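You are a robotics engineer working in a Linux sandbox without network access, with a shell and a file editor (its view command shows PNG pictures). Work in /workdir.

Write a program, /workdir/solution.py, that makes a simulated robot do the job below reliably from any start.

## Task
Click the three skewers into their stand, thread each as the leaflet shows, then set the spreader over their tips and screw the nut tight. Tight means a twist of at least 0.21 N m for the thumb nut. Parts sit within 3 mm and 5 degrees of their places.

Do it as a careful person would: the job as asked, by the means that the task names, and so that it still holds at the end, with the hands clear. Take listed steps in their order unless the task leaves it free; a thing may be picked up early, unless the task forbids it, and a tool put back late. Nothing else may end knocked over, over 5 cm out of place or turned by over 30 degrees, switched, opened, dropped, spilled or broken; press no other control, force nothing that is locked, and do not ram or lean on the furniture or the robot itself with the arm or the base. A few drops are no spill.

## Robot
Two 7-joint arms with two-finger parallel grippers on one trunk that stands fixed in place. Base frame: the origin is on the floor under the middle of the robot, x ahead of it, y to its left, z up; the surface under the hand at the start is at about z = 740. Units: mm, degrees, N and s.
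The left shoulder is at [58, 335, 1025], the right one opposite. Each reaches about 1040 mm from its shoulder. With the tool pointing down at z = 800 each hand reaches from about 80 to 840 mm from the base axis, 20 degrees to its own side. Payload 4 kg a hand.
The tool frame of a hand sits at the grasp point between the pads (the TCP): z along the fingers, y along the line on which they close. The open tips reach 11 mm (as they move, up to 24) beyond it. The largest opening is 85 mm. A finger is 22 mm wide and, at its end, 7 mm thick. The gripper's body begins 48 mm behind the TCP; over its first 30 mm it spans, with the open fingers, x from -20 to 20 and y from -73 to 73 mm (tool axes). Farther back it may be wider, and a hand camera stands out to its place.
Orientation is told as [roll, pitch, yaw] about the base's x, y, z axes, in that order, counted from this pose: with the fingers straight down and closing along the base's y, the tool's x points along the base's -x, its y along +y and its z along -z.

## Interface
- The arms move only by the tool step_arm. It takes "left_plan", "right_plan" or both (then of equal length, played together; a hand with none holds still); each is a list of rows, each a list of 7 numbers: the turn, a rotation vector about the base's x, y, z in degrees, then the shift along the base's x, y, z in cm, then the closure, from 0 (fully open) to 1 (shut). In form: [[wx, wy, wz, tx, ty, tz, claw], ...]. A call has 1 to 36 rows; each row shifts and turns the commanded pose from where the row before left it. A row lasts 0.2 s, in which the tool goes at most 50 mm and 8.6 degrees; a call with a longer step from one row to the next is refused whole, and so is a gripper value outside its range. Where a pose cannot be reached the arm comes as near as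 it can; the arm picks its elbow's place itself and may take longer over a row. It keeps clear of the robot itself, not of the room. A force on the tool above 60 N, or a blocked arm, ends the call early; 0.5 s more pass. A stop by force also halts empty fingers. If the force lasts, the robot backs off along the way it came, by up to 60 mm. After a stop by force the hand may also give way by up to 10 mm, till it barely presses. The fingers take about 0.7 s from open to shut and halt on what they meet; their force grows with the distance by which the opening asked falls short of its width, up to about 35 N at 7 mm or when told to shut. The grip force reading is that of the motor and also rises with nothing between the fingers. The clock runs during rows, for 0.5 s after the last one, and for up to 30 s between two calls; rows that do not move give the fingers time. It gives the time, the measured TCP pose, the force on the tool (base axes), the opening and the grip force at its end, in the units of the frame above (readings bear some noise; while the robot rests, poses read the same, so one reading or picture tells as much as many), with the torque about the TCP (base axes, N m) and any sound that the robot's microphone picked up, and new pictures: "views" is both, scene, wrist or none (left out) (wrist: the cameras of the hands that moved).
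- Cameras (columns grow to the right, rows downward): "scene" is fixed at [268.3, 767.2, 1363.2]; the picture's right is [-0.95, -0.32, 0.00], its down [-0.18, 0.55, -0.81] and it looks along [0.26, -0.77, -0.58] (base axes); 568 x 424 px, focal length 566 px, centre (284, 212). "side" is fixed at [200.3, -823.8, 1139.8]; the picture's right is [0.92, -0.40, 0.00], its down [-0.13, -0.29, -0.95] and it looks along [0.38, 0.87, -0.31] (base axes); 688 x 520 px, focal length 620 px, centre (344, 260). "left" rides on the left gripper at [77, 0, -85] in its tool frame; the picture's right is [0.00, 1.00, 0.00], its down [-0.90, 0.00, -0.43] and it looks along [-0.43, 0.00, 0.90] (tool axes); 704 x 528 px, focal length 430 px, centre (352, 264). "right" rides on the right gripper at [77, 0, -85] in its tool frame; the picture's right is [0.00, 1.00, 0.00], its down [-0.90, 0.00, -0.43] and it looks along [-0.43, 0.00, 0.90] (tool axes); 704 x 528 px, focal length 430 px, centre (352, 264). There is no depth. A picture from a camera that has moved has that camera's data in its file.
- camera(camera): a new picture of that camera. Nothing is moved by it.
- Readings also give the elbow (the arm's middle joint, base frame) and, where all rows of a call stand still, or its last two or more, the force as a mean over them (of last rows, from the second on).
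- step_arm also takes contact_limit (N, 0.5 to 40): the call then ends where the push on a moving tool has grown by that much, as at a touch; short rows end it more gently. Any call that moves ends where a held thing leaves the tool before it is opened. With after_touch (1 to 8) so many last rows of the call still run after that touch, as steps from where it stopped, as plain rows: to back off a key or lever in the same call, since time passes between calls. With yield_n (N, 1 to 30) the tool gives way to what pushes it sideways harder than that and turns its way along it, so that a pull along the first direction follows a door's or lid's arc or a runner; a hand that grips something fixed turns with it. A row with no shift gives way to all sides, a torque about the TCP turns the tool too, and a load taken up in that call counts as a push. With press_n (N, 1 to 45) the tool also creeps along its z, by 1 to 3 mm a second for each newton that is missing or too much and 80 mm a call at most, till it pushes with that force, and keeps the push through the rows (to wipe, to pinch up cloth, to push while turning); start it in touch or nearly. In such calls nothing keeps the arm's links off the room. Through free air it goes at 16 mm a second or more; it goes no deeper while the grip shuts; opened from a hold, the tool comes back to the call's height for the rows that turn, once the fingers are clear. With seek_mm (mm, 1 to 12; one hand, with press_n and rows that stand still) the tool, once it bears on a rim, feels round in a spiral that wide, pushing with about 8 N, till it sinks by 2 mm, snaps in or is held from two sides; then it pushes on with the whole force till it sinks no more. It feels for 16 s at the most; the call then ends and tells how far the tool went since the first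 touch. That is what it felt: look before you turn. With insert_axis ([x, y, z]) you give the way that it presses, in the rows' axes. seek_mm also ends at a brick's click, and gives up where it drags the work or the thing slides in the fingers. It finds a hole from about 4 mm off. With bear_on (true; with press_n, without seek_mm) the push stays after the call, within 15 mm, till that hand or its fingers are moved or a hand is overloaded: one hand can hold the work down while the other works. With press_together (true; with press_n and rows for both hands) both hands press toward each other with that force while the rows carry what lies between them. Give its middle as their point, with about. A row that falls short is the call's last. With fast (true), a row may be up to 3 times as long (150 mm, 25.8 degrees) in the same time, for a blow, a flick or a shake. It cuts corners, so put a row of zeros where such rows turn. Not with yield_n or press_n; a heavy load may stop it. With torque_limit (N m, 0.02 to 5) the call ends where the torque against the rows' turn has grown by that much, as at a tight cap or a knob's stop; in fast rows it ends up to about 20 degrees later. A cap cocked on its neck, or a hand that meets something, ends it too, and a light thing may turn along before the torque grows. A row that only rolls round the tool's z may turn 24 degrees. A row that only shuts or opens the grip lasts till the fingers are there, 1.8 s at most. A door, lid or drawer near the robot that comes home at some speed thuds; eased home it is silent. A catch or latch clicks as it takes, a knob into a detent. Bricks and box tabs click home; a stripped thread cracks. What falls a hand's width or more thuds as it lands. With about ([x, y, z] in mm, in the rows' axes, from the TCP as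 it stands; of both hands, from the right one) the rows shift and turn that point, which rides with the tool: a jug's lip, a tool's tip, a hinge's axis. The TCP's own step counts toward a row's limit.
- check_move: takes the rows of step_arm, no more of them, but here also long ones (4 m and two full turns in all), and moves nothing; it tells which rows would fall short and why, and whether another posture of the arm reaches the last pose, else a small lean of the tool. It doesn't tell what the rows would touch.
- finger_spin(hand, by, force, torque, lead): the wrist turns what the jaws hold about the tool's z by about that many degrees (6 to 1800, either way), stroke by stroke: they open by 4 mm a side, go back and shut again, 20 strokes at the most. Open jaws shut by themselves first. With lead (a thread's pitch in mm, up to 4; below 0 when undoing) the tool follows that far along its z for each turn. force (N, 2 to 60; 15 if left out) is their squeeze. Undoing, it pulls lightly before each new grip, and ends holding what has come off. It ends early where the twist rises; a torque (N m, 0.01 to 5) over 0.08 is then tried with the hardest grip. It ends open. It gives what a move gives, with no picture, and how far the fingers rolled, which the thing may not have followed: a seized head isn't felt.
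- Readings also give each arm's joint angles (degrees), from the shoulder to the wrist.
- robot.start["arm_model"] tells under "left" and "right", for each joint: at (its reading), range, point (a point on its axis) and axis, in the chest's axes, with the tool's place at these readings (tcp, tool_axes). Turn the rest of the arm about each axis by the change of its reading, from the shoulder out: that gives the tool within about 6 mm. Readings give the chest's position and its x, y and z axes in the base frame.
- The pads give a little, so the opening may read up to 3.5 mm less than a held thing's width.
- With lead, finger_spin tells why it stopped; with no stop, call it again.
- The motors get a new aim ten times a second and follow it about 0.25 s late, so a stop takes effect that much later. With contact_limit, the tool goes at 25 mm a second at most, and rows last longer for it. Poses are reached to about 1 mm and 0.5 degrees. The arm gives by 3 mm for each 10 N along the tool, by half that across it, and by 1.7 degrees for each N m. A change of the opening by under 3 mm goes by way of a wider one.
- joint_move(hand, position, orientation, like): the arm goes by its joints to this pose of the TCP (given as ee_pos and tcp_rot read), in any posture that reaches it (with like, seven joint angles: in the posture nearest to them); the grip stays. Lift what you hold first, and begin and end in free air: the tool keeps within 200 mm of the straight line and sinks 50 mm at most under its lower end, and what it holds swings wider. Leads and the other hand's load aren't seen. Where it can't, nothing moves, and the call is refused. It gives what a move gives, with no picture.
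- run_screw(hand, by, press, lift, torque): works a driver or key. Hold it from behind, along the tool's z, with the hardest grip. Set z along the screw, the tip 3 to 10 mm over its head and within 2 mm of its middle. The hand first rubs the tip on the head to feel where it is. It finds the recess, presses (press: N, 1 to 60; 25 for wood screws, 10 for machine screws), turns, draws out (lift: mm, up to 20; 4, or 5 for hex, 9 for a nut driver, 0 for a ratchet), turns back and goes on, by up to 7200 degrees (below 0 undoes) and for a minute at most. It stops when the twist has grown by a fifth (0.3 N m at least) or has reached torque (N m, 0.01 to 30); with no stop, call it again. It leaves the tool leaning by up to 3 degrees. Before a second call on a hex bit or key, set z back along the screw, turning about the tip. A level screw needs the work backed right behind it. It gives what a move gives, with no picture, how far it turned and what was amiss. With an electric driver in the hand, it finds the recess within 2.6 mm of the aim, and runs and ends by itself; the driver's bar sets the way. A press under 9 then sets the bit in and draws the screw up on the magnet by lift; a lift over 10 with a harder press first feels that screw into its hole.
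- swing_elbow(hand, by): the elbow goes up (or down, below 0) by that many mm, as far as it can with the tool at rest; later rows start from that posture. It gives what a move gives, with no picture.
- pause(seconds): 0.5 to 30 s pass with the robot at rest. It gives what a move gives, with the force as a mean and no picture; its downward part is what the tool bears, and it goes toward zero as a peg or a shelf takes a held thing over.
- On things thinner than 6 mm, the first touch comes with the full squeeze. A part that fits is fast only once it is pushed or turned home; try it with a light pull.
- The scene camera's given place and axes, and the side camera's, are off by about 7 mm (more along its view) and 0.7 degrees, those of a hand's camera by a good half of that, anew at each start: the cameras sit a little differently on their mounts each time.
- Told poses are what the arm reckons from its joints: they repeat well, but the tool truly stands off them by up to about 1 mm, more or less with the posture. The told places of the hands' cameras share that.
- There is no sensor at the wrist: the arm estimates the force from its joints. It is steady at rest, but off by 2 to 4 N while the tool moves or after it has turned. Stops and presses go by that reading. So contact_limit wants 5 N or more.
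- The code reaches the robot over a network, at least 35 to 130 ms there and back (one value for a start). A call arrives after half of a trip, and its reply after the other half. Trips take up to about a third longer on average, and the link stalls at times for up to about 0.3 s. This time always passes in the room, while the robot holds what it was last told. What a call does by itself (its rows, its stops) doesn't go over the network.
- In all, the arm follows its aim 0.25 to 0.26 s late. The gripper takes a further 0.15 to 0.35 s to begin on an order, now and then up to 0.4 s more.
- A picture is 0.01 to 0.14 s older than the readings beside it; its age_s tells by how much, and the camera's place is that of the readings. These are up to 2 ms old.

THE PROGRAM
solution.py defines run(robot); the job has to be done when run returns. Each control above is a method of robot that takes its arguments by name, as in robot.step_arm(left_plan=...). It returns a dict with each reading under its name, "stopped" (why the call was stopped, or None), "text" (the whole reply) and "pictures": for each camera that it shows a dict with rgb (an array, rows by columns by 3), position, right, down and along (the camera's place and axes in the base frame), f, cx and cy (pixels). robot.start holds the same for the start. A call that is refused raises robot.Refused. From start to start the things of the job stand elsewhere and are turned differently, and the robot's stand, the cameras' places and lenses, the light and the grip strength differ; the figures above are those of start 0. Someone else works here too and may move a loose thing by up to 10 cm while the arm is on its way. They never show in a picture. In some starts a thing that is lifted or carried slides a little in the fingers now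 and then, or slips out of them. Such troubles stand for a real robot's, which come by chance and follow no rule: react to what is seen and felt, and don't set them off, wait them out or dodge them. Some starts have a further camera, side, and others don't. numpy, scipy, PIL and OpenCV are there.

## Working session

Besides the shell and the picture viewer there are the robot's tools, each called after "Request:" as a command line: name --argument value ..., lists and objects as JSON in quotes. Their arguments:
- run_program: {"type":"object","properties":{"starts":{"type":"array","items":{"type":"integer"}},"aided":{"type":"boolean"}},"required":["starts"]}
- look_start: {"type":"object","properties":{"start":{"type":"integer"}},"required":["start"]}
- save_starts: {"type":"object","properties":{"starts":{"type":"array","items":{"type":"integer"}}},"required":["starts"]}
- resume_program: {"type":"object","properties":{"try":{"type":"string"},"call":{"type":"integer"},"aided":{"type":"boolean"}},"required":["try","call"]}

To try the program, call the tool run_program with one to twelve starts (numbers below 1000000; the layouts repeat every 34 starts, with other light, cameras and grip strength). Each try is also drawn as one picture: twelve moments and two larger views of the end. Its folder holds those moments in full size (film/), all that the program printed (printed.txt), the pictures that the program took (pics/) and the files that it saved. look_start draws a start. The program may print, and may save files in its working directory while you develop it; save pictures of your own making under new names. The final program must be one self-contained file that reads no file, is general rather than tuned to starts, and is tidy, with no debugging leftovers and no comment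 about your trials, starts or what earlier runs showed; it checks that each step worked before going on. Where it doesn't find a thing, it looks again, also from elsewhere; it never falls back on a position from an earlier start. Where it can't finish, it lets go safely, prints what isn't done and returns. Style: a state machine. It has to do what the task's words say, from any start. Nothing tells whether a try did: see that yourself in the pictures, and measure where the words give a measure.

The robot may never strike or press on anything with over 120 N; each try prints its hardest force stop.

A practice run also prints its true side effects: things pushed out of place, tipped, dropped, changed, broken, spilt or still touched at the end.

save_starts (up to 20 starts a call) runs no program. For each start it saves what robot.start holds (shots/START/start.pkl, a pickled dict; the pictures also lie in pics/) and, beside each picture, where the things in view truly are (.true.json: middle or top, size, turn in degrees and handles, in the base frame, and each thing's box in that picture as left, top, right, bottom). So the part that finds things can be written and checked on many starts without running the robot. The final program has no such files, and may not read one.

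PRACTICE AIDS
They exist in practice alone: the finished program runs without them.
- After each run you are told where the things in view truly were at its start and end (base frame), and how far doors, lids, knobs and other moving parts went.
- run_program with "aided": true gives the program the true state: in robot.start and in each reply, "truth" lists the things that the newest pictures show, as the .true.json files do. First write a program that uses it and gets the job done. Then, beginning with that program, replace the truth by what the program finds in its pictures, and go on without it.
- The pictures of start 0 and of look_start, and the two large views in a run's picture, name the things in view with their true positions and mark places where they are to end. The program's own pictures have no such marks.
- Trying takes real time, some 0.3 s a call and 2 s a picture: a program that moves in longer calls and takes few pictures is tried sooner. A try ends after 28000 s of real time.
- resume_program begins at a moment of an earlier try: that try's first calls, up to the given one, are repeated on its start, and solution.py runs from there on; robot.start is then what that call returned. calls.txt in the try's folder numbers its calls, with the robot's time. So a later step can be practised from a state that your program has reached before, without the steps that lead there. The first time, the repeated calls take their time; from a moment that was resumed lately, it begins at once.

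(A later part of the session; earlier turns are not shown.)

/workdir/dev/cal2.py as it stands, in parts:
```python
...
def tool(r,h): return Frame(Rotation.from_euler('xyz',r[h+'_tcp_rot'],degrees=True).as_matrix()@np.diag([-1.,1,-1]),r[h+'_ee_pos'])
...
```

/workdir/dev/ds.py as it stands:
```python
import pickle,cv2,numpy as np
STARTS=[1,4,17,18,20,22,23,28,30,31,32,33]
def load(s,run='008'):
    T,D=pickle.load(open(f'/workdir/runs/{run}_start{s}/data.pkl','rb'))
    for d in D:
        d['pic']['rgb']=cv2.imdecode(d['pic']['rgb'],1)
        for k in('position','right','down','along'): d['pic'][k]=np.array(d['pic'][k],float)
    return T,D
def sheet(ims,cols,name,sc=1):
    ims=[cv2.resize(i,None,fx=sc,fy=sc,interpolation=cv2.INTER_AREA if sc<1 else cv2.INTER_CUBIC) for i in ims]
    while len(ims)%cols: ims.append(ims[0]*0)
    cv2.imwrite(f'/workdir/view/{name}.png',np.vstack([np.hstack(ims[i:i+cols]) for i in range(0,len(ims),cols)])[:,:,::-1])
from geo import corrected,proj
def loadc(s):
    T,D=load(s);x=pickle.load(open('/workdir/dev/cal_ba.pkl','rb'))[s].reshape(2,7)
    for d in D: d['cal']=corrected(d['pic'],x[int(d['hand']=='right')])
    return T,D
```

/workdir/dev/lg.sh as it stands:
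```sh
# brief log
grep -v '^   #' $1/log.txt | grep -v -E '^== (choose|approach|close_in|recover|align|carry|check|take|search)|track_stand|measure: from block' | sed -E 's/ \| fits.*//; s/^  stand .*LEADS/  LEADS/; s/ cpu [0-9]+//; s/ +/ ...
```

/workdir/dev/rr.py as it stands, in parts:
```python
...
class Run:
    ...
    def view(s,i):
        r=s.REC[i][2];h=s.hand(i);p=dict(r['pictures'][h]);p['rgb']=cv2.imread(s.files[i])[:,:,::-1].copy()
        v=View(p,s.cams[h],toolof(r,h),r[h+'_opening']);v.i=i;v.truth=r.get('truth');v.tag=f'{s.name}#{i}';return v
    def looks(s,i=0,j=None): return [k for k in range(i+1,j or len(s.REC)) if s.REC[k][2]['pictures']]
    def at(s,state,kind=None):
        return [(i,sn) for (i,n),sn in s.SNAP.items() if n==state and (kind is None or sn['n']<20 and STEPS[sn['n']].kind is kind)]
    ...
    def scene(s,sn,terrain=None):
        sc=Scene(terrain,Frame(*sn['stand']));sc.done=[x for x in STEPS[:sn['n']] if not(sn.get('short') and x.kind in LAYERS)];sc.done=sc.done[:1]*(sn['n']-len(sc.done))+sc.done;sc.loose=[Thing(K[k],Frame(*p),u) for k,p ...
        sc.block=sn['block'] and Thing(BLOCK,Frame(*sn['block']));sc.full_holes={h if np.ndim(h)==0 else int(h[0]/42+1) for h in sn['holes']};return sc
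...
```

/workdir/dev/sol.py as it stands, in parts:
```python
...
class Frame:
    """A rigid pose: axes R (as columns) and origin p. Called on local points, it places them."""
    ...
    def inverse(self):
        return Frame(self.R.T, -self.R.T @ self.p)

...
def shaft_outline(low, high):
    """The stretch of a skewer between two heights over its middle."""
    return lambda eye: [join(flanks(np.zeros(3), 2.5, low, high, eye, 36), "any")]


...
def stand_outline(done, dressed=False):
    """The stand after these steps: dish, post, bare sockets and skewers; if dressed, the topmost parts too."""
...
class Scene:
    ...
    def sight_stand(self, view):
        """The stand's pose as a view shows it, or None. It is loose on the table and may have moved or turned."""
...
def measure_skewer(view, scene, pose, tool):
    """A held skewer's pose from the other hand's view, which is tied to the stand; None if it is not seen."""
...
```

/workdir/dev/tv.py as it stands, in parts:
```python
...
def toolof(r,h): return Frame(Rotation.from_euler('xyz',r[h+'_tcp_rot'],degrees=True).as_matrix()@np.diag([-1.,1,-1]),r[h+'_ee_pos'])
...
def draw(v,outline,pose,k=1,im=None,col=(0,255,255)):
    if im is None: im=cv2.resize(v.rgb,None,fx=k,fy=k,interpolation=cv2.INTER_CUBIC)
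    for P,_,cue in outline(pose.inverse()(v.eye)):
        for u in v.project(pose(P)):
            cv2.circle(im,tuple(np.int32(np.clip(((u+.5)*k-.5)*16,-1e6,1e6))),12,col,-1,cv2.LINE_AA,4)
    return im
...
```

```bash
cd /workdir && sh dev/lg.sh runs/015_start330 | awk '/\[3 sausage\]/{exit} 1' | head -150
```

```text
key 1866
== survey [0 skewer]
 LEADS
 grasp right cost 0.59 [ 797. -124.6 833.4] yaw -135.0 lean 30.0 to 45 open 30.8 thing [ 800.4 -121.2 808.2] yaw 0.0 lean 0.0 hold z 25.2 
 grasp right cost 0.40 [ 798.2 -125.5 833.7] yaw -135.0 lean 30.0 to 45 open 30.8 thing [ 801.7 -122. 808.5] yaw 0.0 lean 0.0 hold z 25.2 
 placing cost 1.57 [ 680.9 -105. 837.2] yaw -90.1 lean 30.0 to 90
== click_in [0 skewer]
 placing cost 1.34 [ 684.3 -106.7 837.2] yaw -75.2 lean 30.0 to 105
 measure_skewer: from [ 683.3 -101.8 901.3] yaw 59.9 lean 0.3 TRUE -> [ 683.2 -101.3 901.3] yaw 60.0 lean 4.5
!! SETBACK the skewer did not click in
 LEADS
 placing cost 1.58 [ 682.5 -107.3 836.7] yaw -89.9 lean 34.2 to 90
== click_in [0 skewer]
 placing cost 0.15 [ 682.1 -110. 836.7] yaw -90.4 lean 34.2 to 90
 measure_skewer: from [ 682.1 -102.4 901.2] yaw 45.1 lean 0.2 TRUE -> [ 682.1 -102.6 901.2] yaw 45.1 lean 1.0
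!! SETBACK the skewer did not click in
 LEADS
== set_down [0 skewer]
== study [0 skewer]
 end_match: from [ 829.1 -113.1 870. ] -> 18.91
 end_match: from [857. -91.5 745.9] -> 20.67
 measure_fallen: from [ 801.1 -122.2 808.1] yaw 0.1 lean 5.3 to 45 -> [ 843.1 -102.3 808.2] yaw 74.4 lean 16.6 to 38
 grasp right cost 8.61 [ 837.5 -112.5 813.7] yaw -113.3 lean 45.0 to 58 open 22.8 thing [ 843.1 -102.3 808.2] yaw 74.4 lean 16.6 to 38 hold z -10.2 
!! SETBACK the fingers did not get hold of the skewer
 LEADS [645. -21.5 752. ] yaw -27.0 lean 90.0 to 153 [363. -47. 752.] yaw 66.0 lean 90.0 to 66
== study [0 skewer]
 measure_fallen: from [645. -21.5 752. ] yaw -27.0 lean 90.0 to 153 -> None
== study [0 skewer]
 measure_fallen: from [363. -47. 752.] yaw 66.0 lean 90.0 to 66 -> None
 grasp right cost 0.77 [794.2 -95.5 833.5] yaw -150.0 lean 30.0 to 30 open 30.8 thing [798.4 -93.1 808.3] yaw 0.0 lean 0.0 hold z 25.2 
 grasp right cost 0.69 [795.2 -96.1 833.7] yaw -150.0 lean 30.0 to 30 open 30.8 thing [799.4 -93.6 808.5] yaw 0.0 lean 0.0 hold z 25.2 
 placing cost 2.21 [ 681.1 -105.4 837.2] yaw -75.3 lean 30.0 to 105
== click_in [0 skewer]
 placing cost 0.48 [ 683.3 -107.8 837.2] yaw -75.6 lean 30.0 to 104
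 measure_skewer: from [ 682.4 -103.5 901.7] yaw 74.4 lean 0.3 TRUE -> [ 684. -109.9 901.7] yaw 74.5 lean 4.7
!! SETBACK the skewer did not click in
 LEADS
== set_down [0 skewer]
== study [0 skewer]
 end_match: from [820.4 -89.5 864.4] -> 18.66
 end_match: from [860.8 -94.3 741.9] -> 20.61
 measure_fallen: from [793.3 -97.3 802.4] yaw 1.1 lean 4.8 -> [840.6 -91.9 803.4] yaw -13.2 lean 19.2 to -7
 grasp right cost 11.10 [830.4 -97.3 808.8] yaw -143.4 lean 45.4 to 23 open 22.8 thing [840.6 -91.9 803.4] yaw -13.2 lean 19.2 to -7 hold z -10.2 
!! SETBACK the fingers did not get hold of the skewer
 LEADS [ 748.5 -152. 752. ] yaw 48.0 lean 90.0 to 48 [ 696. -141.5 752. ] yaw -39.0 lean 90.0 to 141
== study [0 skewer]
 end_match: from [793.4 -98. 743. ] -> 17.48
 end_match: from [ 706. -192.9 742.2] -> 20.27
 measure_fallen: from [ 748.5 -152. 752. ] yaw 48.0 lean 90.0 to 48 -> [ 749.7 -145.4 742.5] yaw 47.4 lean 90.0 to -133
 grasp right cost 5.28 [ 737.8 -158.4 762.8] yaw -132.7 lean 20.0 to 47 open 30.8 thing [ 749.7 -145.4 742.5] yaw 47.4 lean 90.0 to -133 hold z 17.6 
!! SETBACK the fingers met something above the skewer
 LEADS [810. -20. 752.] yaw 12.0 lean 90.0 to 12 [ 828. -111.5 752. ] yaw 9.0 lean 90.0 to 9
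== study [0 skewer]
 end_match: from [875. -3.3 753.8] -> 16.85
 end_match: from [748.8 -25.8 769. ] -> 14.60
 measure_fallen: from [810. -20. 752.] yaw 12.0 lean 90.0 to 12 -> [811.9 -14.6 761.7] yaw 10.8 lean 85.7 to 10
 grasp left cost 10.65 [813.9 1.9 775.2] yaw -165.6 lean 46.5 to -56 open 22.8 thing [811.9 -14.6 761.7] yaw 10.8 lean 85.7 to 10 hold z 3.6 
== set_down [0 skewer]
== study [0 skewer]
 end_match: from [452.5 -0.2 740.6] -> 13.89
 end_match: from [469.7 126.5 758. ] -> 15.43
 measure_fallen: from [457.3 40. 798.3] yaw -89.4 lean 89.4 to -90 -> [461.1 63.2 748.9] yaw 45.2 lean 84.1 to 82
 grasp left cost 2.45 [463.9 84. 762.3] yaw -97.7 lean 34.1 to -98 open 30.8 thing [461.1 63.2 748.9] yaw 45.2 lean 84.1 to 82 hold z 22.5 
!! SETBACK the skewer left the fingers
== inspect [0 skewer]
 find_seated: from [ 679.8 -100.4 812. ] yaw -0.1 lean 0.0 TRUE -> None
 find_seated: from [ 679.8 -100.4 812. ] yaw -0.1 lean 0.0 TRUE -> None
 LEADS [ 745.5 -141.5 752. ] yaw 48.0 lean 90.0 to 48 [487.5 82. 752. ] yaw 81.0 lean 90.0 to 81
== study [0 skewer]
 end_match: from [792.2 -96.9 742.9] -> 15.66
 end_match: from [ 704.8 -191.7 741.6] -> 19.25
 measure_fallen: from [ 745.5 -141.5 752. ] yaw 48.0 lean 90.0 to 48 -> [ 748.5 -144.3 742.6] yaw 47.3 lean 90.0 to -133
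 grasp right cost 7.05 [ 755.1 -137.1 762.6] yaw -132.7 lean 30.0 to 47 open 30.8 thing [ 748.5 -144.3 742.6] yaw 47.3 lean 90.0 to -133 hold z -9.7 
 placing cost 3.93 [ 685.8 -122.1 802.7] yaw 104.7 lean 60.0 to 105
== click_in [0 skewer]
 placing cost 1.15 [ 686. -123.1 802.7] yaw 104.3 lean 60.0 to 104
 measure_skewer: from [ 681. -102.2 901.3] yaw 104.3 lean 0.3 TRUE -> [ 682. -106.4 901.3] yaw 104.3 lean 1.8
 find_seated: from [ 680.5 -101.8 812. ] yaw -0.7 lean 0.0 TRUE -> [52. -0.5 72. ] yaw -0.0 lean 0.5
 grasp left cost 0.27 [474.7 215.8 833.3] yaw -165.0 lean 10.0 to 15 open 30.8 thing [476.1 216.2 808. ] yaw 0.0 lean 0.0 hold z 25.3 
 grasp left cost 0.07 [475.8 216.7 833.8] yaw -165.0 lean 10.0 to 15 open 30.8 thing [477.2 217.1 808.5] yaw 0.0 lean 0.0 hold z 25.3 
!! SETBACK the fingers did not get hold of the skewer
 LEADS [465. 44.5 752. ] yaw 51.0 lean 90.0 to 51 [483. 56.5 752. ] yaw 81.0 lean 90.0 to 81
== study [1 skewer]
 end_match: from [503.3 89.6 743.8] -> 18.55
 end_match: from [421.1 -9.8 743. ] -> 21.13
 measure_fallen: from [465. 44.5 752. ] yaw 51.0 lean 90.0 to 51 -> [462.2 39.9 742.5] yaw 50.4 lean 90.0 to -130
 grasp left cost 5.37 [447.8 22.6 761.4] yaw 50.4 lean 40.0 to 50 open 30.8 thing [462.2 39.9 742.5] yaw 50.4 lean 90.0 to -130 hold z 22.5 
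 placing cost 2.15 [602. -33.9 834.5] yaw 91.0 lean 50.0 to -89
== click_in [1 skewer]
 placing cost 0.63 [604.5 -33.5 834.5] yaw 90.9 lean 50.0 to -89
 measure_skewer: from [604.2 -54.7 901.2] yaw -89.0 lean 0.4 TRUE -> [604.3 -56.9 901.3] yaw -89.0 lean 0.8
 find_seated: from [604.8 -54.5 812. ] yaw 0.9 lean 0.0 TRUE -> [-26.4 45.4 72. ] yaw 0.0 lean 0.1
 LEADS [513. 79. 752.] yaw 69.0 lean 90.0 to 69 [637.5 -18.5 752. ] yaw -21.0 lean 90.0 to 159
== study [2 skewer]
 end_match: from [534.4 136.3 751.7] -> 20.54
 end_match: from [489.4 15.8 741.6] -> 21.75
 measure_fallen: from [513. 79. 752.] yaw 69.0 lean 90.0 to 69 -> [511.9 76. 746.4] yaw 78.5 lean 86.6 to -110
 grasp right cost 6.51 [504.5 56. 762.3] yaw -110.5 lean 33.4 to 70 open 16.8 thing [511.9 76. 746.4] yaw 78.5 lean 86.6 to -110 hold z 20.3 
 placing cost 3.41 [ 608.7 -163.1 832.3] yaw 105.6 lean 60.0 to 106
== click_in [2 skewer]
 placing cost 0.68 [ 609.2 -164.1 832.3] yaw 105.4 lean 60.0 to 105
 measure_skewer: from [ 605.2 -145.4 902.4] yaw 105.4 lean 0.1 TRUE -> [ 604.8 -144.1 902.5] yaw 105.4 lean 0.4
 find_seated: from [ 604.1 -145.6 812. ] yaw 0.4 lean 0.0 TRUE -> [-25.9 -45.9 72. ] yaw -0.0 lean 0.7
 grasp right cost 0.84 [ 594.9 -228.5 771.8] yaw 126.4 lean 21.7 to -46 open 59.5 thing [ 598.2 -231.6 756.5] yaw -1.8 lean 11.9 to 141 hold z 15.8 
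 measure: from sausage [ 598.4 -230.3 756.5] yaw 3.0 lean 0.4 s0.81 TRUE sausage round[599.0, -232.0, 756.0]y37.0t0 -> [ 598.6 -231.5 756.5] yaw 4.3 lean 0.0
 grasp right cost 0.79 [ 597.7 -230.5 772.3] yaw 135.0 lean 10.0 to -45 open 59.5 thing [ 598.6 -231.5 756.5] yaw 4.3 lean 0.0 hold z 15.8 
 placing cost 0.51 [ 680.5 -100.1 831.1] yaw -179.6 lean 10.0 to 0
 measure_held: from sausage [ 680.8 -100.3 920.8] yaw 45.4 lean 0.1 TRUE sausage round[682.0, -100.0, 921.0]y82.0t0 -> [ 681.1 -100.3 920.8] yaw 45.2 lean 0.1
```

```bash
cd /workdir && awk '/\[19 nut\]/{f=1} f' runs/015_start317/log.txt | cut -c1-260 | head -60
```

```text
== choose [19 nut] cpu 108
== approach [19 nut] cpu 110
  grasp right cost 7.25 [ 864.1 -260.3  768.1] yaw -135.0 lean 40.1 to 45 open 54.9 thing [ 869.5 -254.9  748. ] yaw 1.9 lean 0.1 hold z 20.2  
   #371 844.8 r n22 [821.5, -216.8, 934.0] F [-0.5, 0.1, 2.3] op 84.8 j [-15  55 -31  59  -5  40  51] 
   #372 845.9 r n3 views=wrist [822.0, -217.4, 934.4] F [0.2, 0.1, 3.5] op 85.1 j [-15  55 -31  59  -5  40  51] 
== close_in [19 nut] cpu 110
   #373 847.8 r n6 [864.4, -260.7, 816.1] F [1.8, -0.2, 3.3] op 59.9 j [-17  70 -31  49  -4  38  60] 
   #374 848.9 r n3 views=wrist [864.2, -260.6, 816.2] F [0.4, -0.1, 2.8] op 59.9 j [-17  70 -31  49  -4  39  59] 
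  measure: from nut [ 870.6 -255.3  747.9] yaw 1.9 lean 0.1 s0.88 TRUE  -> [ 870.7 -255.1  748. ] yaw 1.9 lean 0.0 | fits ([ 870.7 -255.1  748. ] yaw 1.9 lean 0.0 s0.97)
== take [19 nut] cpu 111
  grasp right cost 7.09 [ 865.4 -260.5  768.2] yaw -135.0 lean 40.0 to 45 open 54.9 thing [ 870.7 -255.1  748. ] yaw 1.9 lean 0.0 hold z 20.2  
   #375 851.0 r n2 [865.4, -260.0, 798.2] F [0.4, -1.0, 3.2] op 55.2 j [-16  72 -31  48  -4  38  60] 
   #376 852.9 r n6 contact_limit=8 [865.1, -260.4, 768.0] F [-0.9, 0.4, 2.2] op 54.9 j [-16  74 -32  48  -4  36  62] 
   #377 854.2 r n1 [865.0, -260.4, 767.8] F [-0.3, -0.1, 2.4] op 28.8 j [-16  74 -32  48  -4  36  62] 
   #378 855.5 r n3 [864.9, -259.8, 803.8] F [0.1, 0.3, -0.5] op 28.8 j [-16  71 -31  48  -4  39  60] 
== carry [19 nut] cpu 111
== set_down [19 nut] cpu 111
   #379 861.6 r n26 [787.3, -303.8, 827.9] F [0.2, 1.1, 0.5] op 28.8 j [ 32  61  35  69   8  35 -69] 
   #380 864.5 r n12 contact_limit=8 [787.7, -303.3, 767.8] F [0.2, -0.7, 0.5] op 28.8 j [ 32  67  35  69   7  30 -72] 
   #381 865.7 r n1 [787.6, -303.8, 767.6] F [0.6, -0.1, -0.1] op 39.2 j [ 32  67  35  69   7  30 -72] 
   #382 867.2 r n5 [786.7, -303.7, 932.6] F [-0.9, 0.2, -0.7] op 39.2 j [ 31  52  34  64   8  46 -63] 
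== choose [19 nut] cpu 111
== approach [19 nut] cpu 114
  grasp right cost 6.11 [ 790.3 -307.9  769.1] yaw 165.0 lean 20.0 to -15 open 54.9 thing [ 793.1 -308.7  747.6] yaw -89.9 lean 0.0 hold z 21.5  
   #383 872.0 r n7 [775.4, -364.7, 934.9] F [-0.6, -0.2, -0.4] op 85.1 j [  2  47   7  58   0  54 -12] 
   #384 873.2 r n3 views=wrist [775.0, -365.5, 935.3] F [-1.0, -1.2, 0.5] op 85.1 j [  2  47   7  58   0  54 -13] 
== close_in [19 nut] cpu 114
   #385 875.9 r n7 [790.7, -307.7, 818.0] F [-0.2, 0.3, 0.0] op 59.9 j [  7  56   8  60   0  43 -19] 
   #386 877.0 r n3 views=wrist [790.3, -307.8, 817.6] F [-0.7, 0.5, 0.3] op 59.9 j [  7  56   8  60   0  43 -19] 
  measure: from nut [ 792.4 -309.5  748. ] yaw -1.0 lean 0.3 s0.87 TRUE  -> [ 792.8 -309.5  748. ] yaw -1.4 lean 0.0 | fits ([ 792.8 -309.5  748. ] yaw -1.4 lean 0.0 s0.92)
== take [19 nut] cpu 118
  grasp right cost 6.03 [ 790.  -308.7  769.5] yaw 165.0 lean 20.0 to -15 open 54.9 thing [ 792.8 -309.5  748. ] yaw -1.4 lean 0.0 hold z 21.5  
   #387 882.2 r n2 [790.0, -308.7, 798.7] F [-0.3, -0.5, -0.5] op 55.2 j [  8  58   8  62   0  40 -19] 
   #388 884.0 r n6 contact_limit=8 [789.8, -308.7, 769.0] F [-0.3, 1.4, 1.1] op 55.2 j [  8  60   8  63   0  37 -19] 
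   #389 885.5 r n1 [789.7, -308.7, 769.2] F [0.0, 1.7, 1.7] op 29.1 j [  8  60   8  63   0  37 -19] 
   #390 886.6 r n3 [789.5, -309.3, 805.5] F [0.4, 0.6, -0.6] op 29.1 j [  8  57   8  62   0  41 -19] 
== carry [19 nut] cpu 118
== set_down [19 nut] cpu 118
   #391 889.4 r n8 [789.3, -308.3, 828.8] F [0.4, -0.3, -0.8] op 29.1 j [  7  55   8  61   0  44 -19] 
   #392 892.3 r n12 contact_limit=8 [789.4, -308.9, 769.3] F [-0.8, 0.6, 0.1] op 29.1 j [  7  60   8  63   0  38 -19] 
   #393 893.9 r n1 [789.4, -308.9, 769.4] F [-0.6, 0.2, 0.2] op 39.2 j [  7  60   8  63   0  38 -19] 
   #394 895.5 r n5 [789.1, -309.1, 934.9] F [-0.5, 0.3, -0.6] op 39.2 j [  7  50   8  52   0  58 -18] 
== choose [19 nut] cpu 118
== approach [19 nut] cpu 123
  grasp right cost 7.09 [ 789.4 -310.4  769.3] yaw -165.0 lean 20.0 to 15 open 54.9 thing [ 792.2 -309.6  747.8] yaw 0.0 lean 0.0 hold z 21.5  
   #395 901.3 r n6 [773.8, -252.9, 935.8] F [-0.7, -1.3, 0.1] op 85.1 j [ 2 47 -4 57  0 54  9] 
   #396 902.5 r n3 views=wrist [773.9, -252.7, 935.8] F [-1.1, -0.7, -0.7] op 85.1 j [ 2 47 -4 57  0 54 10] 
== close_in [19 nut] cpu 123
   #397 904.6 r n6 [789.6, -309.9, 817.0] F [0.4, -0.5, 0.3] op 60.5 j [-3 56 -5 61 -1 42 16] 
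   #398 905.7 r n3 views=wrist [789.5, -310.0, 816.5] F [-0.8, -0.6, 0.0] op 60.5 j [-3 56 -5 61 -1 42 16] 
  measure: from nut [ 792.  -310.1  748. ] yaw -0.6 lean 0.2 s0.76 TRUE  -> [ 792.2 -310.   748. ] yaw 1.8 lean 0.0 | fits ([ 792.  -310.1  747.4] yaw 0.9 lean 1.4 s0.83) ([ 792.2 -310.   748. ] yaw 1.8 lean 0.0 s0.88)
== take [19 nut] cpu 126
  grasp right cost 7.03 [ 789.4 -310.7  769.5] yaw -165.0 lean 20.0 to 15 open 54.9 thing [ 792.2 -310.   748. ] yaw 1.8 lean 0.0 hold z 21.5  
   #399 910.3 r n2 [789.4, -310.9, 799.2] F [-0.1, 1.2, -0.1] op 55.7 j [-3 58 -5 62 -1 40 16] 
   #400 912.1 r n6 contact_limit=8 [789.6, -310.9, 769.3] F [-2.0, -2.1, 0.5] op 55.7 j [-3 60 -5 62 -1 37 17] 
   #401 913.4 r n1 [789.5, -310.9, 769.2] F [-1.1, -2.3, 0.4] op 29.1 j [-3 60 -5 62 -1 37 17] 
   #402 914.6 r n3 [788.6, -311.1, 805.6] F [0.1, -0.8, -0.9] op 29.1 j [-3 57 -5 62 -1 41 16] 
== carry [19 nut] cpu 126
== set_down [19 nut] cpu 126
   #403 917.2 r n8 [789.3, -310.1, 829.2] F [-1.5, -1.2, -1.2] op 28.8 j [-3 55 -5 61 -1 44 16] 
```

```bash
cd /workdir && awk '/== carry/{f=1} /== study/{exit} f' runs/015_start330/log.txt | cut -c1-420 | grep -v 'views=wrist' | head -80
```

```text
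== carry [0 skewer] cpu 17
   #25 67.3 r n14 [681.3, -105.5, 1030.3] F [0.7, 1.1, -0.1] op 4.9 j [ -4  50 -31  43  -4  82  74] 
== align [0 skewer] cpu 17
  placing cost 1.57 [ 680.9 -105.   837.2] yaw -90.1 lean 30.0 to 90
  track_stand: from [ 628.9 -100.1  740. ] yaw -0.1 lean 0.0 TRUE skewer stand[631.0, -100.0, 817.0]y-90.0t0 -> True | fits ([ 631.1 -101.8  739.8] yaw -0.1 lean 0.0 s0.93) ([ 631.  -101.8  739.7] yaw -0.2 lean 0.0 s0.94) ([ 631.  -101.8  739.8] yaw -0.2 lean 0.0 s0.93) ([ 631.  -101.8  739.7] yaw -0.2 lean 0.0 s0.93) ([ 631.  -101.8  739.7] yaw -0.2 lean 0.0 s0.94)
   #27 70.5 r n3 [684.4, -106.2, 1029.8] F [0.1, 1.8, -0.3] op 4.9 j [  1  60 -32  21  -1 100  86] 
== click_in [0 skewer] cpu 17
  placing cost 1.34 [ 684.3 -106.7  837.2] yaw -75.2 lean 30.0 to 105
   #28 75.2 r n21 contact_limit=8 [684.5, -106.4, 926.5] F [1.0, -0.6, 1.0] op 4.9 j [ -2  61 -32  40  -1  83  91] 
   #29 81.0 l n26 [536.3, -76.9, 992.9] F [0.2, -1.8, 1.4] op 85.3 j [ 22  45 -48  64  44  75 122] 
  measure_skewer: from [ 683.3 -101.8  901.3] yaw 59.9 lean 0.3 TRUE  -> [ 683.2 -101.3  901.3] yaw 60.0 lean 4.5 | fits ([632.7 -99.2 740.1] yaw -0.2 lean 0.0 s0.66) ([632.5 -99.1 740.2] yaw 0.4 lean 0.0 s0.68) ([632.8 -99.2 740. ] yaw 0.4 lean 0.0 s0.67) ([632.5 -99.1 740.2] yaw 0.4 lean 0.0 s0.68) ([632.5 -99.1 740.2] yaw 0.4 lean 0.0 s0.68) ([684.7 -98.7 901.3] yaw 60.0 lean 4.5 s0.67)
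   #31 83.7 r n1 [685.1, -107.7, 907.2] F [-0.1, -0.3, 1.5] op 4.9 j [ -5  63 -34  41  -3  80  94] 
   #32 87.0 r n17 contact_limit=8 [685.5, -108.5, 856.1] F [-0.2, 0.7, 0.3] op 4.9 j [ -6  67 -33  45  -3  75  96] {'stopped': 'stopped in row 13 (right hand): the force on the tool change'}
   #33 98.8 r n5 press_n=10 seek_mm=4 insert_axis=[0, 0, -1] [683.9, -113.6, 838.0] F [1.2, -0.1, 0.2] op 4.9 j [ -7  66 -34  50  -3  69  98] {'stopped': 'stopped in row 5 (right hand): it sank and bears again, or i', 'the right tool went since the first touch': '[-1.7, -5.1, -18.2]'}
!! SETBACK the skewer did not click in
== recover [0 skewer] cpu 18
   #34 101.4 r n10 [683.1, -113.6, 1029.6] F [0.7, 0.5, -1.1] op 4.9 j [ -3  58 -34  29  -4  94  89] 
== search [0 skewer] cpu 18
   #35 107.2 l n26 [479.9, 431.2, 1010.0] F [2.9, 3.5, -4.6] op 85.3 j [-19  19  -8  90   3  70  10] 
   #36 111.6 r n19 [480.4, -431.0, 1008.9] F [-0.1, 0.2, 0.8] op 4.9 j [-16  19  -4  90   1  70  12] 
   #37 115.3 l n12 [346.1, 31.2, 1069.8] F [1.0, 3.9, -3.6] op 85.3 j [ 27   7 -39 101  30  65 -77] 
   #39 118.9 l n5 [527.0, 30.0, 1070.1] F [1.3, 3.8, -3.6] op 85.3 j [ 18  23 -35  81  35  65 -60] 
   #41 121.7 l n5 [685.8, 29.8, 1071.1] F [1.0, 3.9, -3.6] op 85.3 j [ 18  42 -32  49  38  74 -44] 
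   #43 125.9 l n12 [479.2, 429.9, 1009.4] F [3.5, 3.3, -4.7] op 85.3 j [-43  24 -42  89  16  72  -2] 
   #44 128.6 l n0 position=[480.0, 430.0, 1010.0] orientation=[0, 0, 180] like=[-13, 19, 0, 90, 0, 71, 13] [480.1, 430.1, 1009.9] F [3.7, 3.4, -5.4] op 85.3 j [-13  18   0  90   0  70  13] 
  track_stand: from [ 631.  -101.8  740. ] yaw -0.2 lean 0.0 TRUE skewer stand[630.0, -100.0, 817.0]y-90.0t0 -> True | fits ([ 630.4 -100.1  739.6] yaw -0.2 lean 0.0 s0.87) ([ 630.4 -100.1  739.6] yaw 0.1 lean 0.0 s0.88) ([ 630.4 -100.1  739.6] yaw 0.1 lean 0.0 s0.88) ([ 630.4 -100.1  739.6] yaw 0.1 lean 0.0 s0.88) ([ 630.5 -100.2  739.5] yaw 0.1 lean 0.0 s0.88)
  stand [ 630.5 -100.2  740. ] yaw 0.1 lean 0.0 onion[ 559 -353  746]0.97 tomato[ 644 -397  751]0.95 shrimp[ 696 -459  746]0.94 shrimp[ 455 -343  746]0.93 nut[ 747 -339  747]0.91 shrimp[ 471 -205  746]0.97 tomato[ 499 -120  751]0.96 onion[ 670 -220  752]0.95 tomato[ 759 -264  757]0.94 spreader[361 -49 747]0.93 sausage[ 599 -232  756]0.91 pepper[401 157 744]0.90 pepper[774  50 750]0.90 pepper[676  34 750]0.86 sausage[
== carry [0 skewer] cpu 26
   #45 140.5 r n17 [684.0, -106.7, 1027.5] F [-1.0, -0.4, -1.0] op 4.9 j [ -6  51 -33  45  -8  79  77] 
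== align [0 skewer] cpu 26
  placing cost 1.58 [ 682.5 -107.3  836.7] yaw -89.9 lean 34.2 to 90
  track_stand: from [ 630.5 -100.2  740. ] yaw 0.1 lean 0.0 TRUE skewer stand[630.0, -100.0, 817.0]y-90.0t0 -> True | fits ([ 630.2 -102.4  739.8] yaw 0.1 lean 0.0 s0.91) ([ 630.1 -102.5  739.8] yaw -0.4 lean 0.0 s0.91) ([ 630.1 -102.5  739.8] yaw -0.4 lean 0.0 s0.91) ([ 630.1 -102.5  739.8] yaw -0.4 lean 0.0 s0.91) ([ 630.1 -102.5  739.7] yaw -0.4 lean 0.0 s0.91)
   #47 143.3 r n2 [682.1, -109.9, 1029.7] F [0.2, 0.2, -0.7] op 4.9 j [ -7  50 -33  46  -8  79  77] 
== click_in [0 skewer] cpu 27
  placing cost 0.15 [ 682.1 -110.   836.7] yaw -90.4 lean 34.2 to 90
   #48 148.1 r n21 contact_limit=8 [682.0, -109.6, 925.9] F [-0.3, 0.4, 1.5] op 4.9 j [ -9  55 -33  57  -7  65  83] 
   #49 153.9 l n26 [534.6, -76.9, 994.3] F [0.2, 0.0, 0.7] op 85.3 j [ 26  42 -39  64  38  72 125] 
  measure_skewer: from [ 682.1 -102.4  901.2] yaw 45.1 lean 0.2 TRUE  -> [ 682.1 -102.6  901.2] yaw 45.1 lean 1.0 | fits ([632.4 -99.6 740.3] yaw -0.4 lean 0.0 s0.64) ([631.8 -99.4 740.4] yaw 0.9 lean 0.0 s0.69) ([634.5 -99.9 739.5] yaw 1.2 lean 0.0 s0.66) ([632.1 -99.5 740.4] yaw 0.7 lean 0.0 s0.67) ([632.2 -99.5 740.5] yaw 0.7 lean 0.0 s0.67) ([684.1 -99.6 901.2] yaw 45.1 lean 1.0 s0.62)
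   #51 156.6 r n1 [681.9, -109.8, 906.6] F [-0.1, -0.5, 0.1] op 4.9 j [-10  57 -33  59  -8  63  85] 
   #52 159.9 r n17 contact_limit=8 [682.1, -110.3, 855.6] F [-0.3, 0.4, -0.3] op 4.9 j [-10  60 -33  62  -7  57  87] {'stopped': 'stopped in row 14 (right hand): the force on the tool change'}
   #53 173.6 r n5 press_n=10 seek_mm=4 insert_axis=[0, 0, -1] [681.4, -115.5, 838.9] F [1.0, 0.8, 1.0] op 4.9 j [-11  61 -34  63  -6  56  90] {'stopped': 'stopped in row 5 (right hand): it sank and bears again, or i', 'the right tool went since the first touch': '[-0.9, -5.0, -16.6]'}
!! SETBACK the skewer did not click in
== recover [0 skewer] cpu 27
   #54 176.2 r n10 [681.0, -115.7, 1028.9] F [1.0, 1.6, -1.5] op 4.9 j [ -8  51 -35  47  -8  78  80] 
== search [0 skewer] cpu 27
   #55 182.0 l n26 [479.7, 430.4, 1010.4] F [2.6, 2.4, -6.0] op 85.3 j [-13  18   0  90   0  70  13] 
   #56 186.0 r n17 [479.7, -431.1, 1009.2] F [-0.5, 1.5, -0.1] op 4.9 j [-17  18  -4  90   1  70  12] 
   #57 187.9 l n6 [296.2, 410.4, 1070.0] F [1.8, 5.0, -3.8] op 85.3 j [-19 -25   9 125  -9  58  32] 
   #59 191.7 l n6 [486.5, 409.9, 1071.0] F [1.9, 4.2, -3.4] op 85.3 j [-15   0   0 106  -8  48  19] 
   #61 195.2 l n5 [675.9, 409.5, 1070.3] F [0.9, 4.6, -4.1] op 85.3 j [-9 25  0 73 -5 56 11] 
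   #63 198.4 l n6 [479.9, 430.5, 1010.5] F [2.9, 5.2, -5.3] op 85.3 j [-12  18   1  90   0  70  14] 
  track_stand: from [ 630.1 -102.5  740. ] yaw -0.4 lean 0.0 TRUE skewer stand[630.0, -100.0, 817.0]y-90.0t0 -> False | fits ([ 630.1 -102.5  740. ] yaw -0.4 lean 0.0 s0.00) ([ 630.1 -102.5  740. ] yaw -0.4 lean 0.0 s0.00) ([ 630.1 -102.5  740. ] yaw -0.4 lean 0.0 s0.00) ([935.9 371.6 740. ] yaw 2.1 lean 0.0 s0.30) ([936.1 371.4 740. ] yaw 2.2 lean 0.0 s0.29) ([936.1 371.3 740. ] yaw 2.3 lean 0.0 s0.29)
  track_stand: from [ 630.1 -102.5  740. ] yaw -0.4 lean 0.0 TRUE skewer stand[630.0, -100.0, 817.0]y-90.0t0 -> False | fits ([ 630.1 -102.5  740. ] yaw -0.4 lean 0.0 s0.00) ([ 630.1 -102.5  740. ] yaw -0.4 lean 0.0 s0.00) ([ 630.1 -102.5  740. ] yaw -0.4 lean 0.0 s0.00) ([653.6 470.4 740. ] yaw -6.5 lean 0.0 s0.12) ([653.3 470.7 740. ] yaw 13.2 lean 0.0 s0.13) ([653.5 470.4 740. ] yaw 17.3 lean 0.0 s0.13)
  track_stand: from [ 630.1 -102.5  740. ] yaw -0.4 lean 0.0 TRUE skewer stand[630.0, -100.0, 817.0]y-90.0t0 -> False | fits ([ 630.1 -102.5  740. ] yaw -0.4 lean 0.0 s0.00) ([ 630.1 -102.5  740. ] yaw -0.4 lean 0.0 s0.00) ([ 630.1 -102.5  740. ] yaw -0.4 lean 0.0 s0.00) ([185.1 285.4 740. ] yaw -0.1 lean 0.0 s0.11) ([185.3 283.4 740. ] yaw 2.0 lean 0.0 s0.14) ([185.2 283.4 740. ] yaw 2.0 lean 0.0 s0.14)
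  stand [ 630.1 -102.5  740. ] yaw -0.4 lean 0.0 onion[ 559 -353  746]0.97 tomato[ 644 -397  751]0.95 shrimp[ 696 -459  746]0.94 shrimp[ 455 -343  746]0.93 nut[ 747 -339  747]0.91 shrimp[ 471 -205  746]0.97 tomato[ 499 -120  751]0.96 onion[ 670 -220  752]0.95 tomato[ 759 -264  757]0.94 spreader[361 -49 747]0.93 sausage[ 599 -232  756]0.91 pepper[774  50 750]0.90 pepper[676  34 750]0.86 onion[ 561 -291  752]0.83 peppe
== set_down [0 skewer] cpu 34
   #64 210.2 r n17 [797.6, -126.1, 893.2] F [-0.3, 0.8, -1.0] op 4.9 j [  0  55 -19  55  -1  45  37] 
   #65 213.2 r n12 contact_limit=8 [797.4, -125.9, 833.3] F [-0.4, 1.0, 3.3] op 4.9 j [  0  59 -19  59  -1  38  39] 
   #66 214.4 r n1 [797.3, -126.0, 832.1] F [0.3, 0.1, 0.8] op 14.8 j [  0  59 -19  59  -1  38  39] 
   #67 215.6 r n3 [798.6, -126.5, 934.3] F [0.3, -0.3, -0.4] op 14.8 j [  0  53 -19  52  -1  50  36] 
== choose [0 skewer] cpu 35
```

View /workdir/runs/015_start330/film.png

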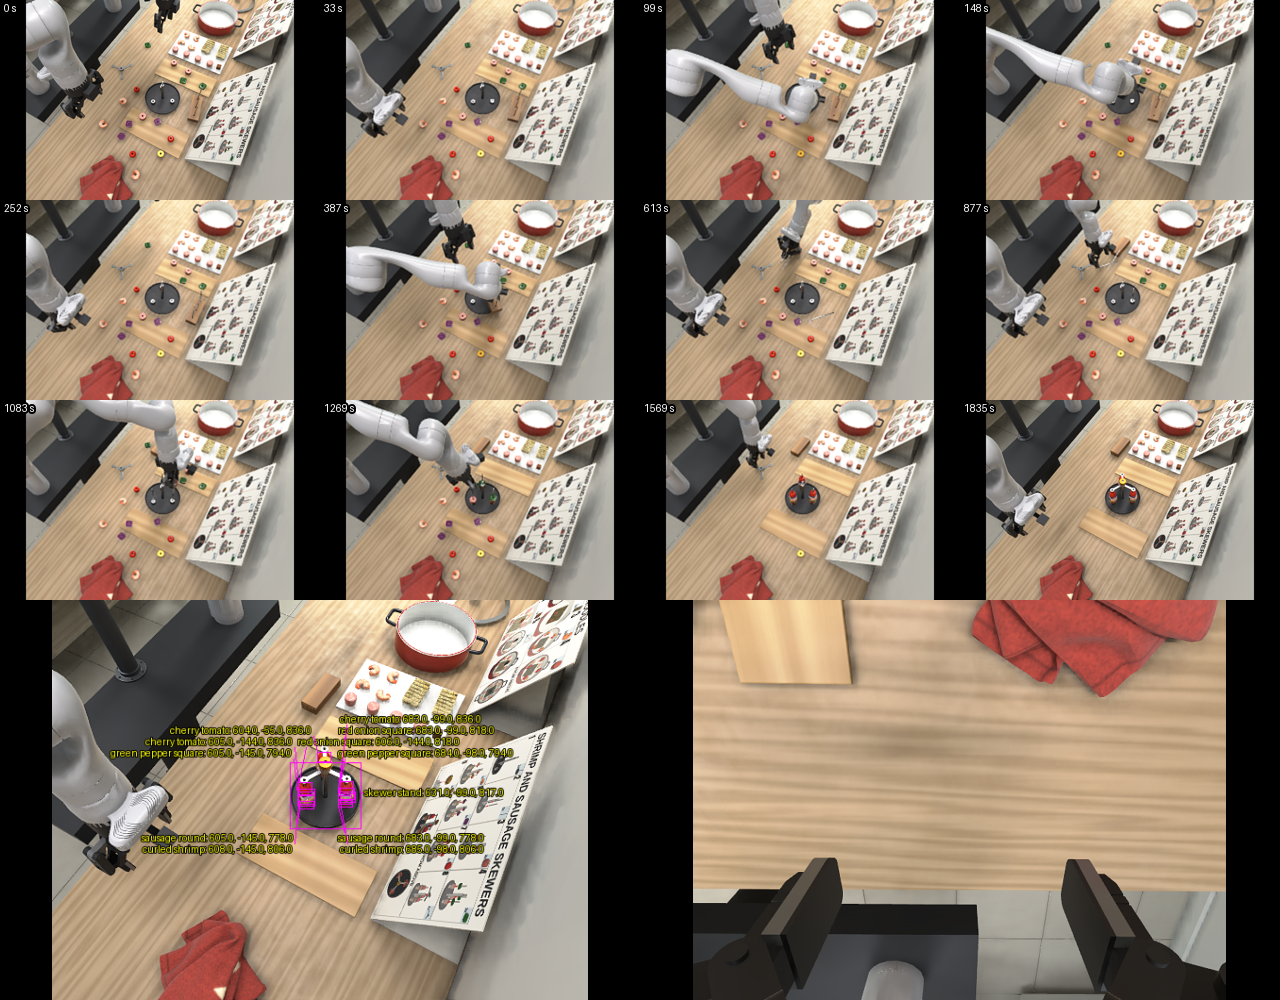

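```bash
cd /workdir && cat dev/rr.py dev/tv.py; cat dev/t61.py; ls runs/015_start330/pics | head -30
```

```text
from tv import *
import glob,os,collections,sys
K={k.name:k for k in LAYERS+(NUT,SPREADER,BLOCK,SKEWER)}
class Run:
    def __init__(s,name):
        s.dir=glob.glob(f'/workdir/runs/*_start{name}')[-1] if isinstance(name,int) else name
        s.name=s.dir.split('start')[-1];s.REC,s.SNAP=pickle.load(open(s.dir+'/rec.pkl','rb'))
        s.files=dict(zip(s.looks(),sorted([f for f in glob.glob(s.dir+'/pics/*.png') if '/000_' not in f],key=lambda f:int(f.split('/')[-1].split('_')[0]))))
        s.cams={h:Camera(Frame(*m),g) for h,(m,g) in next(iter(s.SNAP.values()))['cams'].items()} if s.SNAP else None
    def hand(s,i): k=s.REC[i][1];return k.get('hand') or ('left' if 'left_plan' in k else 'right')
    def view(s,i):
        r=s.REC[i][2];h=s.hand(i);p=dict(r['pictures'][h]);p['rgb']=cv2.imread(s.files[i])[:,:,::-1].copy()
        v=View(p,s.cams[h],toolof(r,h),r[h+'_opening']);v.i=i;v.truth=r.get('truth');v.tag=f'{s.name}#{i}';return v
    def looks(s,i=0,j=None): return [k for k in range(i+1,j or len(s.REC)) if s.REC[k][2]['pictures']]
    def at(s,state,kind=None):
        return [(i,sn) for (i,n),sn in s.SNAP.items() if n==state and (kind is None or sn['n']<20 and STEPS[sn['n']].kind is kind)]
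    def snap(s,i): return [sn for (k,n),sn in s.SNAP.items() if k<i][-1]
    def terrain(s):
        return Terrain([s.view(i) for i in s.looks()[:6]],Frame(*next(iter(s.SNAP.values()))['stand']).p)
    def scene(s,sn,terrain=None):
        sc=Scene(terrain,Frame(*sn['stand']));sc.done=[x for x in STEPS[:sn['n']] if not(sn.get('short') and x.kind in LAYERS)];sc.done=sc.done[:1]*(sn['n']-len(sc.done))+sc.done;sc.loose=[Thing(K[k],Frame(*p),u) for k,p,u in sn['loose']]
        sc.block=sn['block'] and Thing(BLOCK,Frame(*sn['block']));sc.full_holes={h if np.ndim(h)==0 else int(h[0]/42+1) for h in sn['holes']};return sc
def runs(pat='0*'):
    for d in sorted(glob.glob(f'/workdir/runs/{pat}_start*/rec.pkl')): yield Run(d[:-8])
def label(im,t): cv2.putText(im,t,(3,13),0,.45,(0,0,0),3);cv2.putText(im,t,(3,13),0,.45,(255,255,0),1);return im
from types import SimpleNamespace as NS
def jobof(sc,side='left'):
    job=Job.__new__(Job);job.scene=sc;job.tried=[];job.arm=NS(side=side,tool=looking_at(np.array([500,0,740.]),440));return job
from sol import *
import sol,pickle,time
from ds import load,sheet,STARTS
np.set_printoptions(precision=2,suppress=True,linewidth=170)
def told(p):
    u,_,v=np.linalg.svd(np.stack([p['right'],p['down'],p['along']],1));return Frame(u@v,p['position'])
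def toolof(r,h): return Frame(Rotation.from_euler('xyz',r[h+'_tcp_rot'],degrees=True).as_matrix()@np.diag([-1.,1,-1]),r[h+'_ee_pos'])
def views(s,cal=True):
    T,D=load(s);cams={}
    for d in D:
        h=d['hand']
        if h not in cams: cams[h]=Camera(toolof(d['read'],h).inverse()@told(d['pic']))
    f=f'/workdir/dev/cache/cam{s}.pkl'
    import os
    if cal is True and os.path.exists(f): cams=pickle.load(open(f,'rb'));cal=False
    for d in D:
        h=d['hand'];d['view']=View(d['pic'],cams[h],toolof(d['read'],h),d['read'][h+'_opening'])
    if cal:
        for h in cams: assert calibrate(cams[h],[d['view'] for d in D if d['hand']==h and d['tag']=='survey'])
        for d in D: d['view'].develop()
        pickle.dump(cams,open(f,'wb'))
    return T,D,cams
def draw(v,outline,pose,k=1,im=None,col=(0,255,255)):
    if im is None: im=cv2.resize(v.rgb,None,fx=k,fy=k,interpolation=cv2.INTER_CUBIC)
    for P,_,cue in outline(pose.inverse()(v.eye)):
        for u in v.project(pose(P)):
            cv2.circle(im,tuple(np.int32(np.clip(((u+.5)*k-.5)*16,-1e6,1e6))),12,col,-1,cv2.LINE_AA,4)
    return im
def cropat(im,u,n):
    return cv2.getRectSubPix(im,(n,n),(float(round(u[0]))+.5*(n%2==0),float(round(u[1]))+.5*(n%2==0)))
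def tune(model,q,items,free=[3,3,3,.01,.01,5],reach=1.,n=5,least=.3):
    q=np.array(q,float)
    for it in range(n):
        H=np.eye(len(q))*3;g=np.zeros(len(q));E=[]
        for p,V in items:
            m=model(q);f=fit(V,m,p,free,(4,2,1.5,1,.6));E.append(np.r_[f.pose.p-p.p,wrap(f.pose.yaw-p.yaw),f.support])
            if f.support<least: continue
            J=[];Y=[];ms=[model(q+.02*np.eye(len(q))[i]) for i in range(len(q))]
            for v in V:
                e=f.pose.inverse()(v.eye);ps=[x(e) for x in ms]
                for j,(P,t,c) in enumerate(m(e)):
                    nn,o,st,sz=trace(v,f.pose(P),t@f.pose.R.T,c,reach);w=st.clip(0,1)/(1+(o/.6/reach)**2)*v.shows(f.pose(P))
                    J.append(np.column_stack([np.array([((x[j][0]-P)*(nn@f.pose.R)).sum(1)/.02 for x in ps]).T,nn,np.radians(np.cross(f.pose(P)-f.pose.p,nn))])*w[:,None]);Y.append(o*w)
            J=np.vstack(J);Y=np.concatenate(Y);A,B=J[:,:-6],J[:,-6:];Pj=B@np.linalg.inv(B.T@B+np.diag(1/np.square(free)))
            A=A-Pj@(B.T@A);H+=A.T@A;g+=A.T@Y
        q+=np.linalg.solve(H,g)
    print(len(items),q,'\n   ',np.mean(E,0),np.std(E,0),np.min(E,0)[-1]);return q
from rr import *
ims=[]
for arg in sys.argv[1:]:
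    s,j1=map(int,arg.split('#'));r=Run(s);ter=r.terrain();j0=r.looks(0,j1)[-1];sn=r.snap(j0);kind=STEPS[sn['n']].kind
    sc=r.scene(sn,ter);ter.place_dish(sc.stand.p);a,b=r.view(j0),r.view(j1);sc.review([a],within(b.tool.p,150))
    th=[t for t in sc.loose if t.kind is kind and apart(t.pose.p,b.tool.p)<35][0];p=measure([a,b],th,ter) or th.pose
    for v in(a,b):
        f=fit([v],kind.outline,p,[3,3,.01,.01,.01,10],(4,3,2,1,.6));n=int(60*v.f/v.depth(p.p))
        ims.append(label(cv2.resize(cropat(draw(v,kind.outline,f.pose,3),v.project(p.p)*3,3*n),(240,240),interpolation=cv2.INTER_AREA),f'{v.tag} {f.support:.2f} l{p.lean:.0f}'))
sheet(ims,6,'a')
000_left.json
000_left.png
000_right.json
000_right.png
000_scene.json
000_scene.png
000_side.json
000_side.png
006_left.json
006_left.png
009_left.json
009_left.png
011_left.json
011_left.png
015_right.json
015_right.png
018_right.json
018_right.png
020_right.json
020_right.png
025_right.json
025_right.png
027_right.json
027_right.png
035_right.json
035_right.png
042_left.json
042_left.png
054_left.json
054_left.png
```

```bash
cd /workdir/dev && cat > t70.py <<'E'
from rr import *
r=Run(330);ims=[]
for i,sn in r.at('click_in')[:3]:
    j=r.looks(i)[0];v=r.view(j);sc=r.scene(sn);tool=toolof(r.REC[j][2],sn['side']);pose=tool@Frame(*sn['hold']).inverse()
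    st=sc.sight_stand(v);p=measure_skewer(v,sc,pose,tool);off=st.p-sc.stand.p
    im=draw(v,stand_outline([]),st,2);draw(v,shaft_outline(-62,0),p+off,2,im,(255,0,0));draw(v,shaft_outline(-62,0),pose+off,2,im,(0,255,0))
    ims+= [im[100:,400:1000],cv2.resize(v.rgb,None,fx=2,fy=2,interpolation=cv2.INTER_CUBIC)[100:,400:1000]]
    print(j,v.eye,p.lean,off)
cv2.imwrite('/workdir/view/a.png',np.hstack(ims[:2])[:,:,::-1])
E
python t70.py
```

```text
30 [ 440.78  -67.08 1050.19] 2.5289131167645422 [1.51 2.66 0.  ]
50 [ 438.05  -67.67 1050.61] 7.832313194901232 [2.06 2.96 0.  ]
122 [ 438.64  -66.65 1049.14] 4.513158006701275 [3.62 2.16 0.  ]
```

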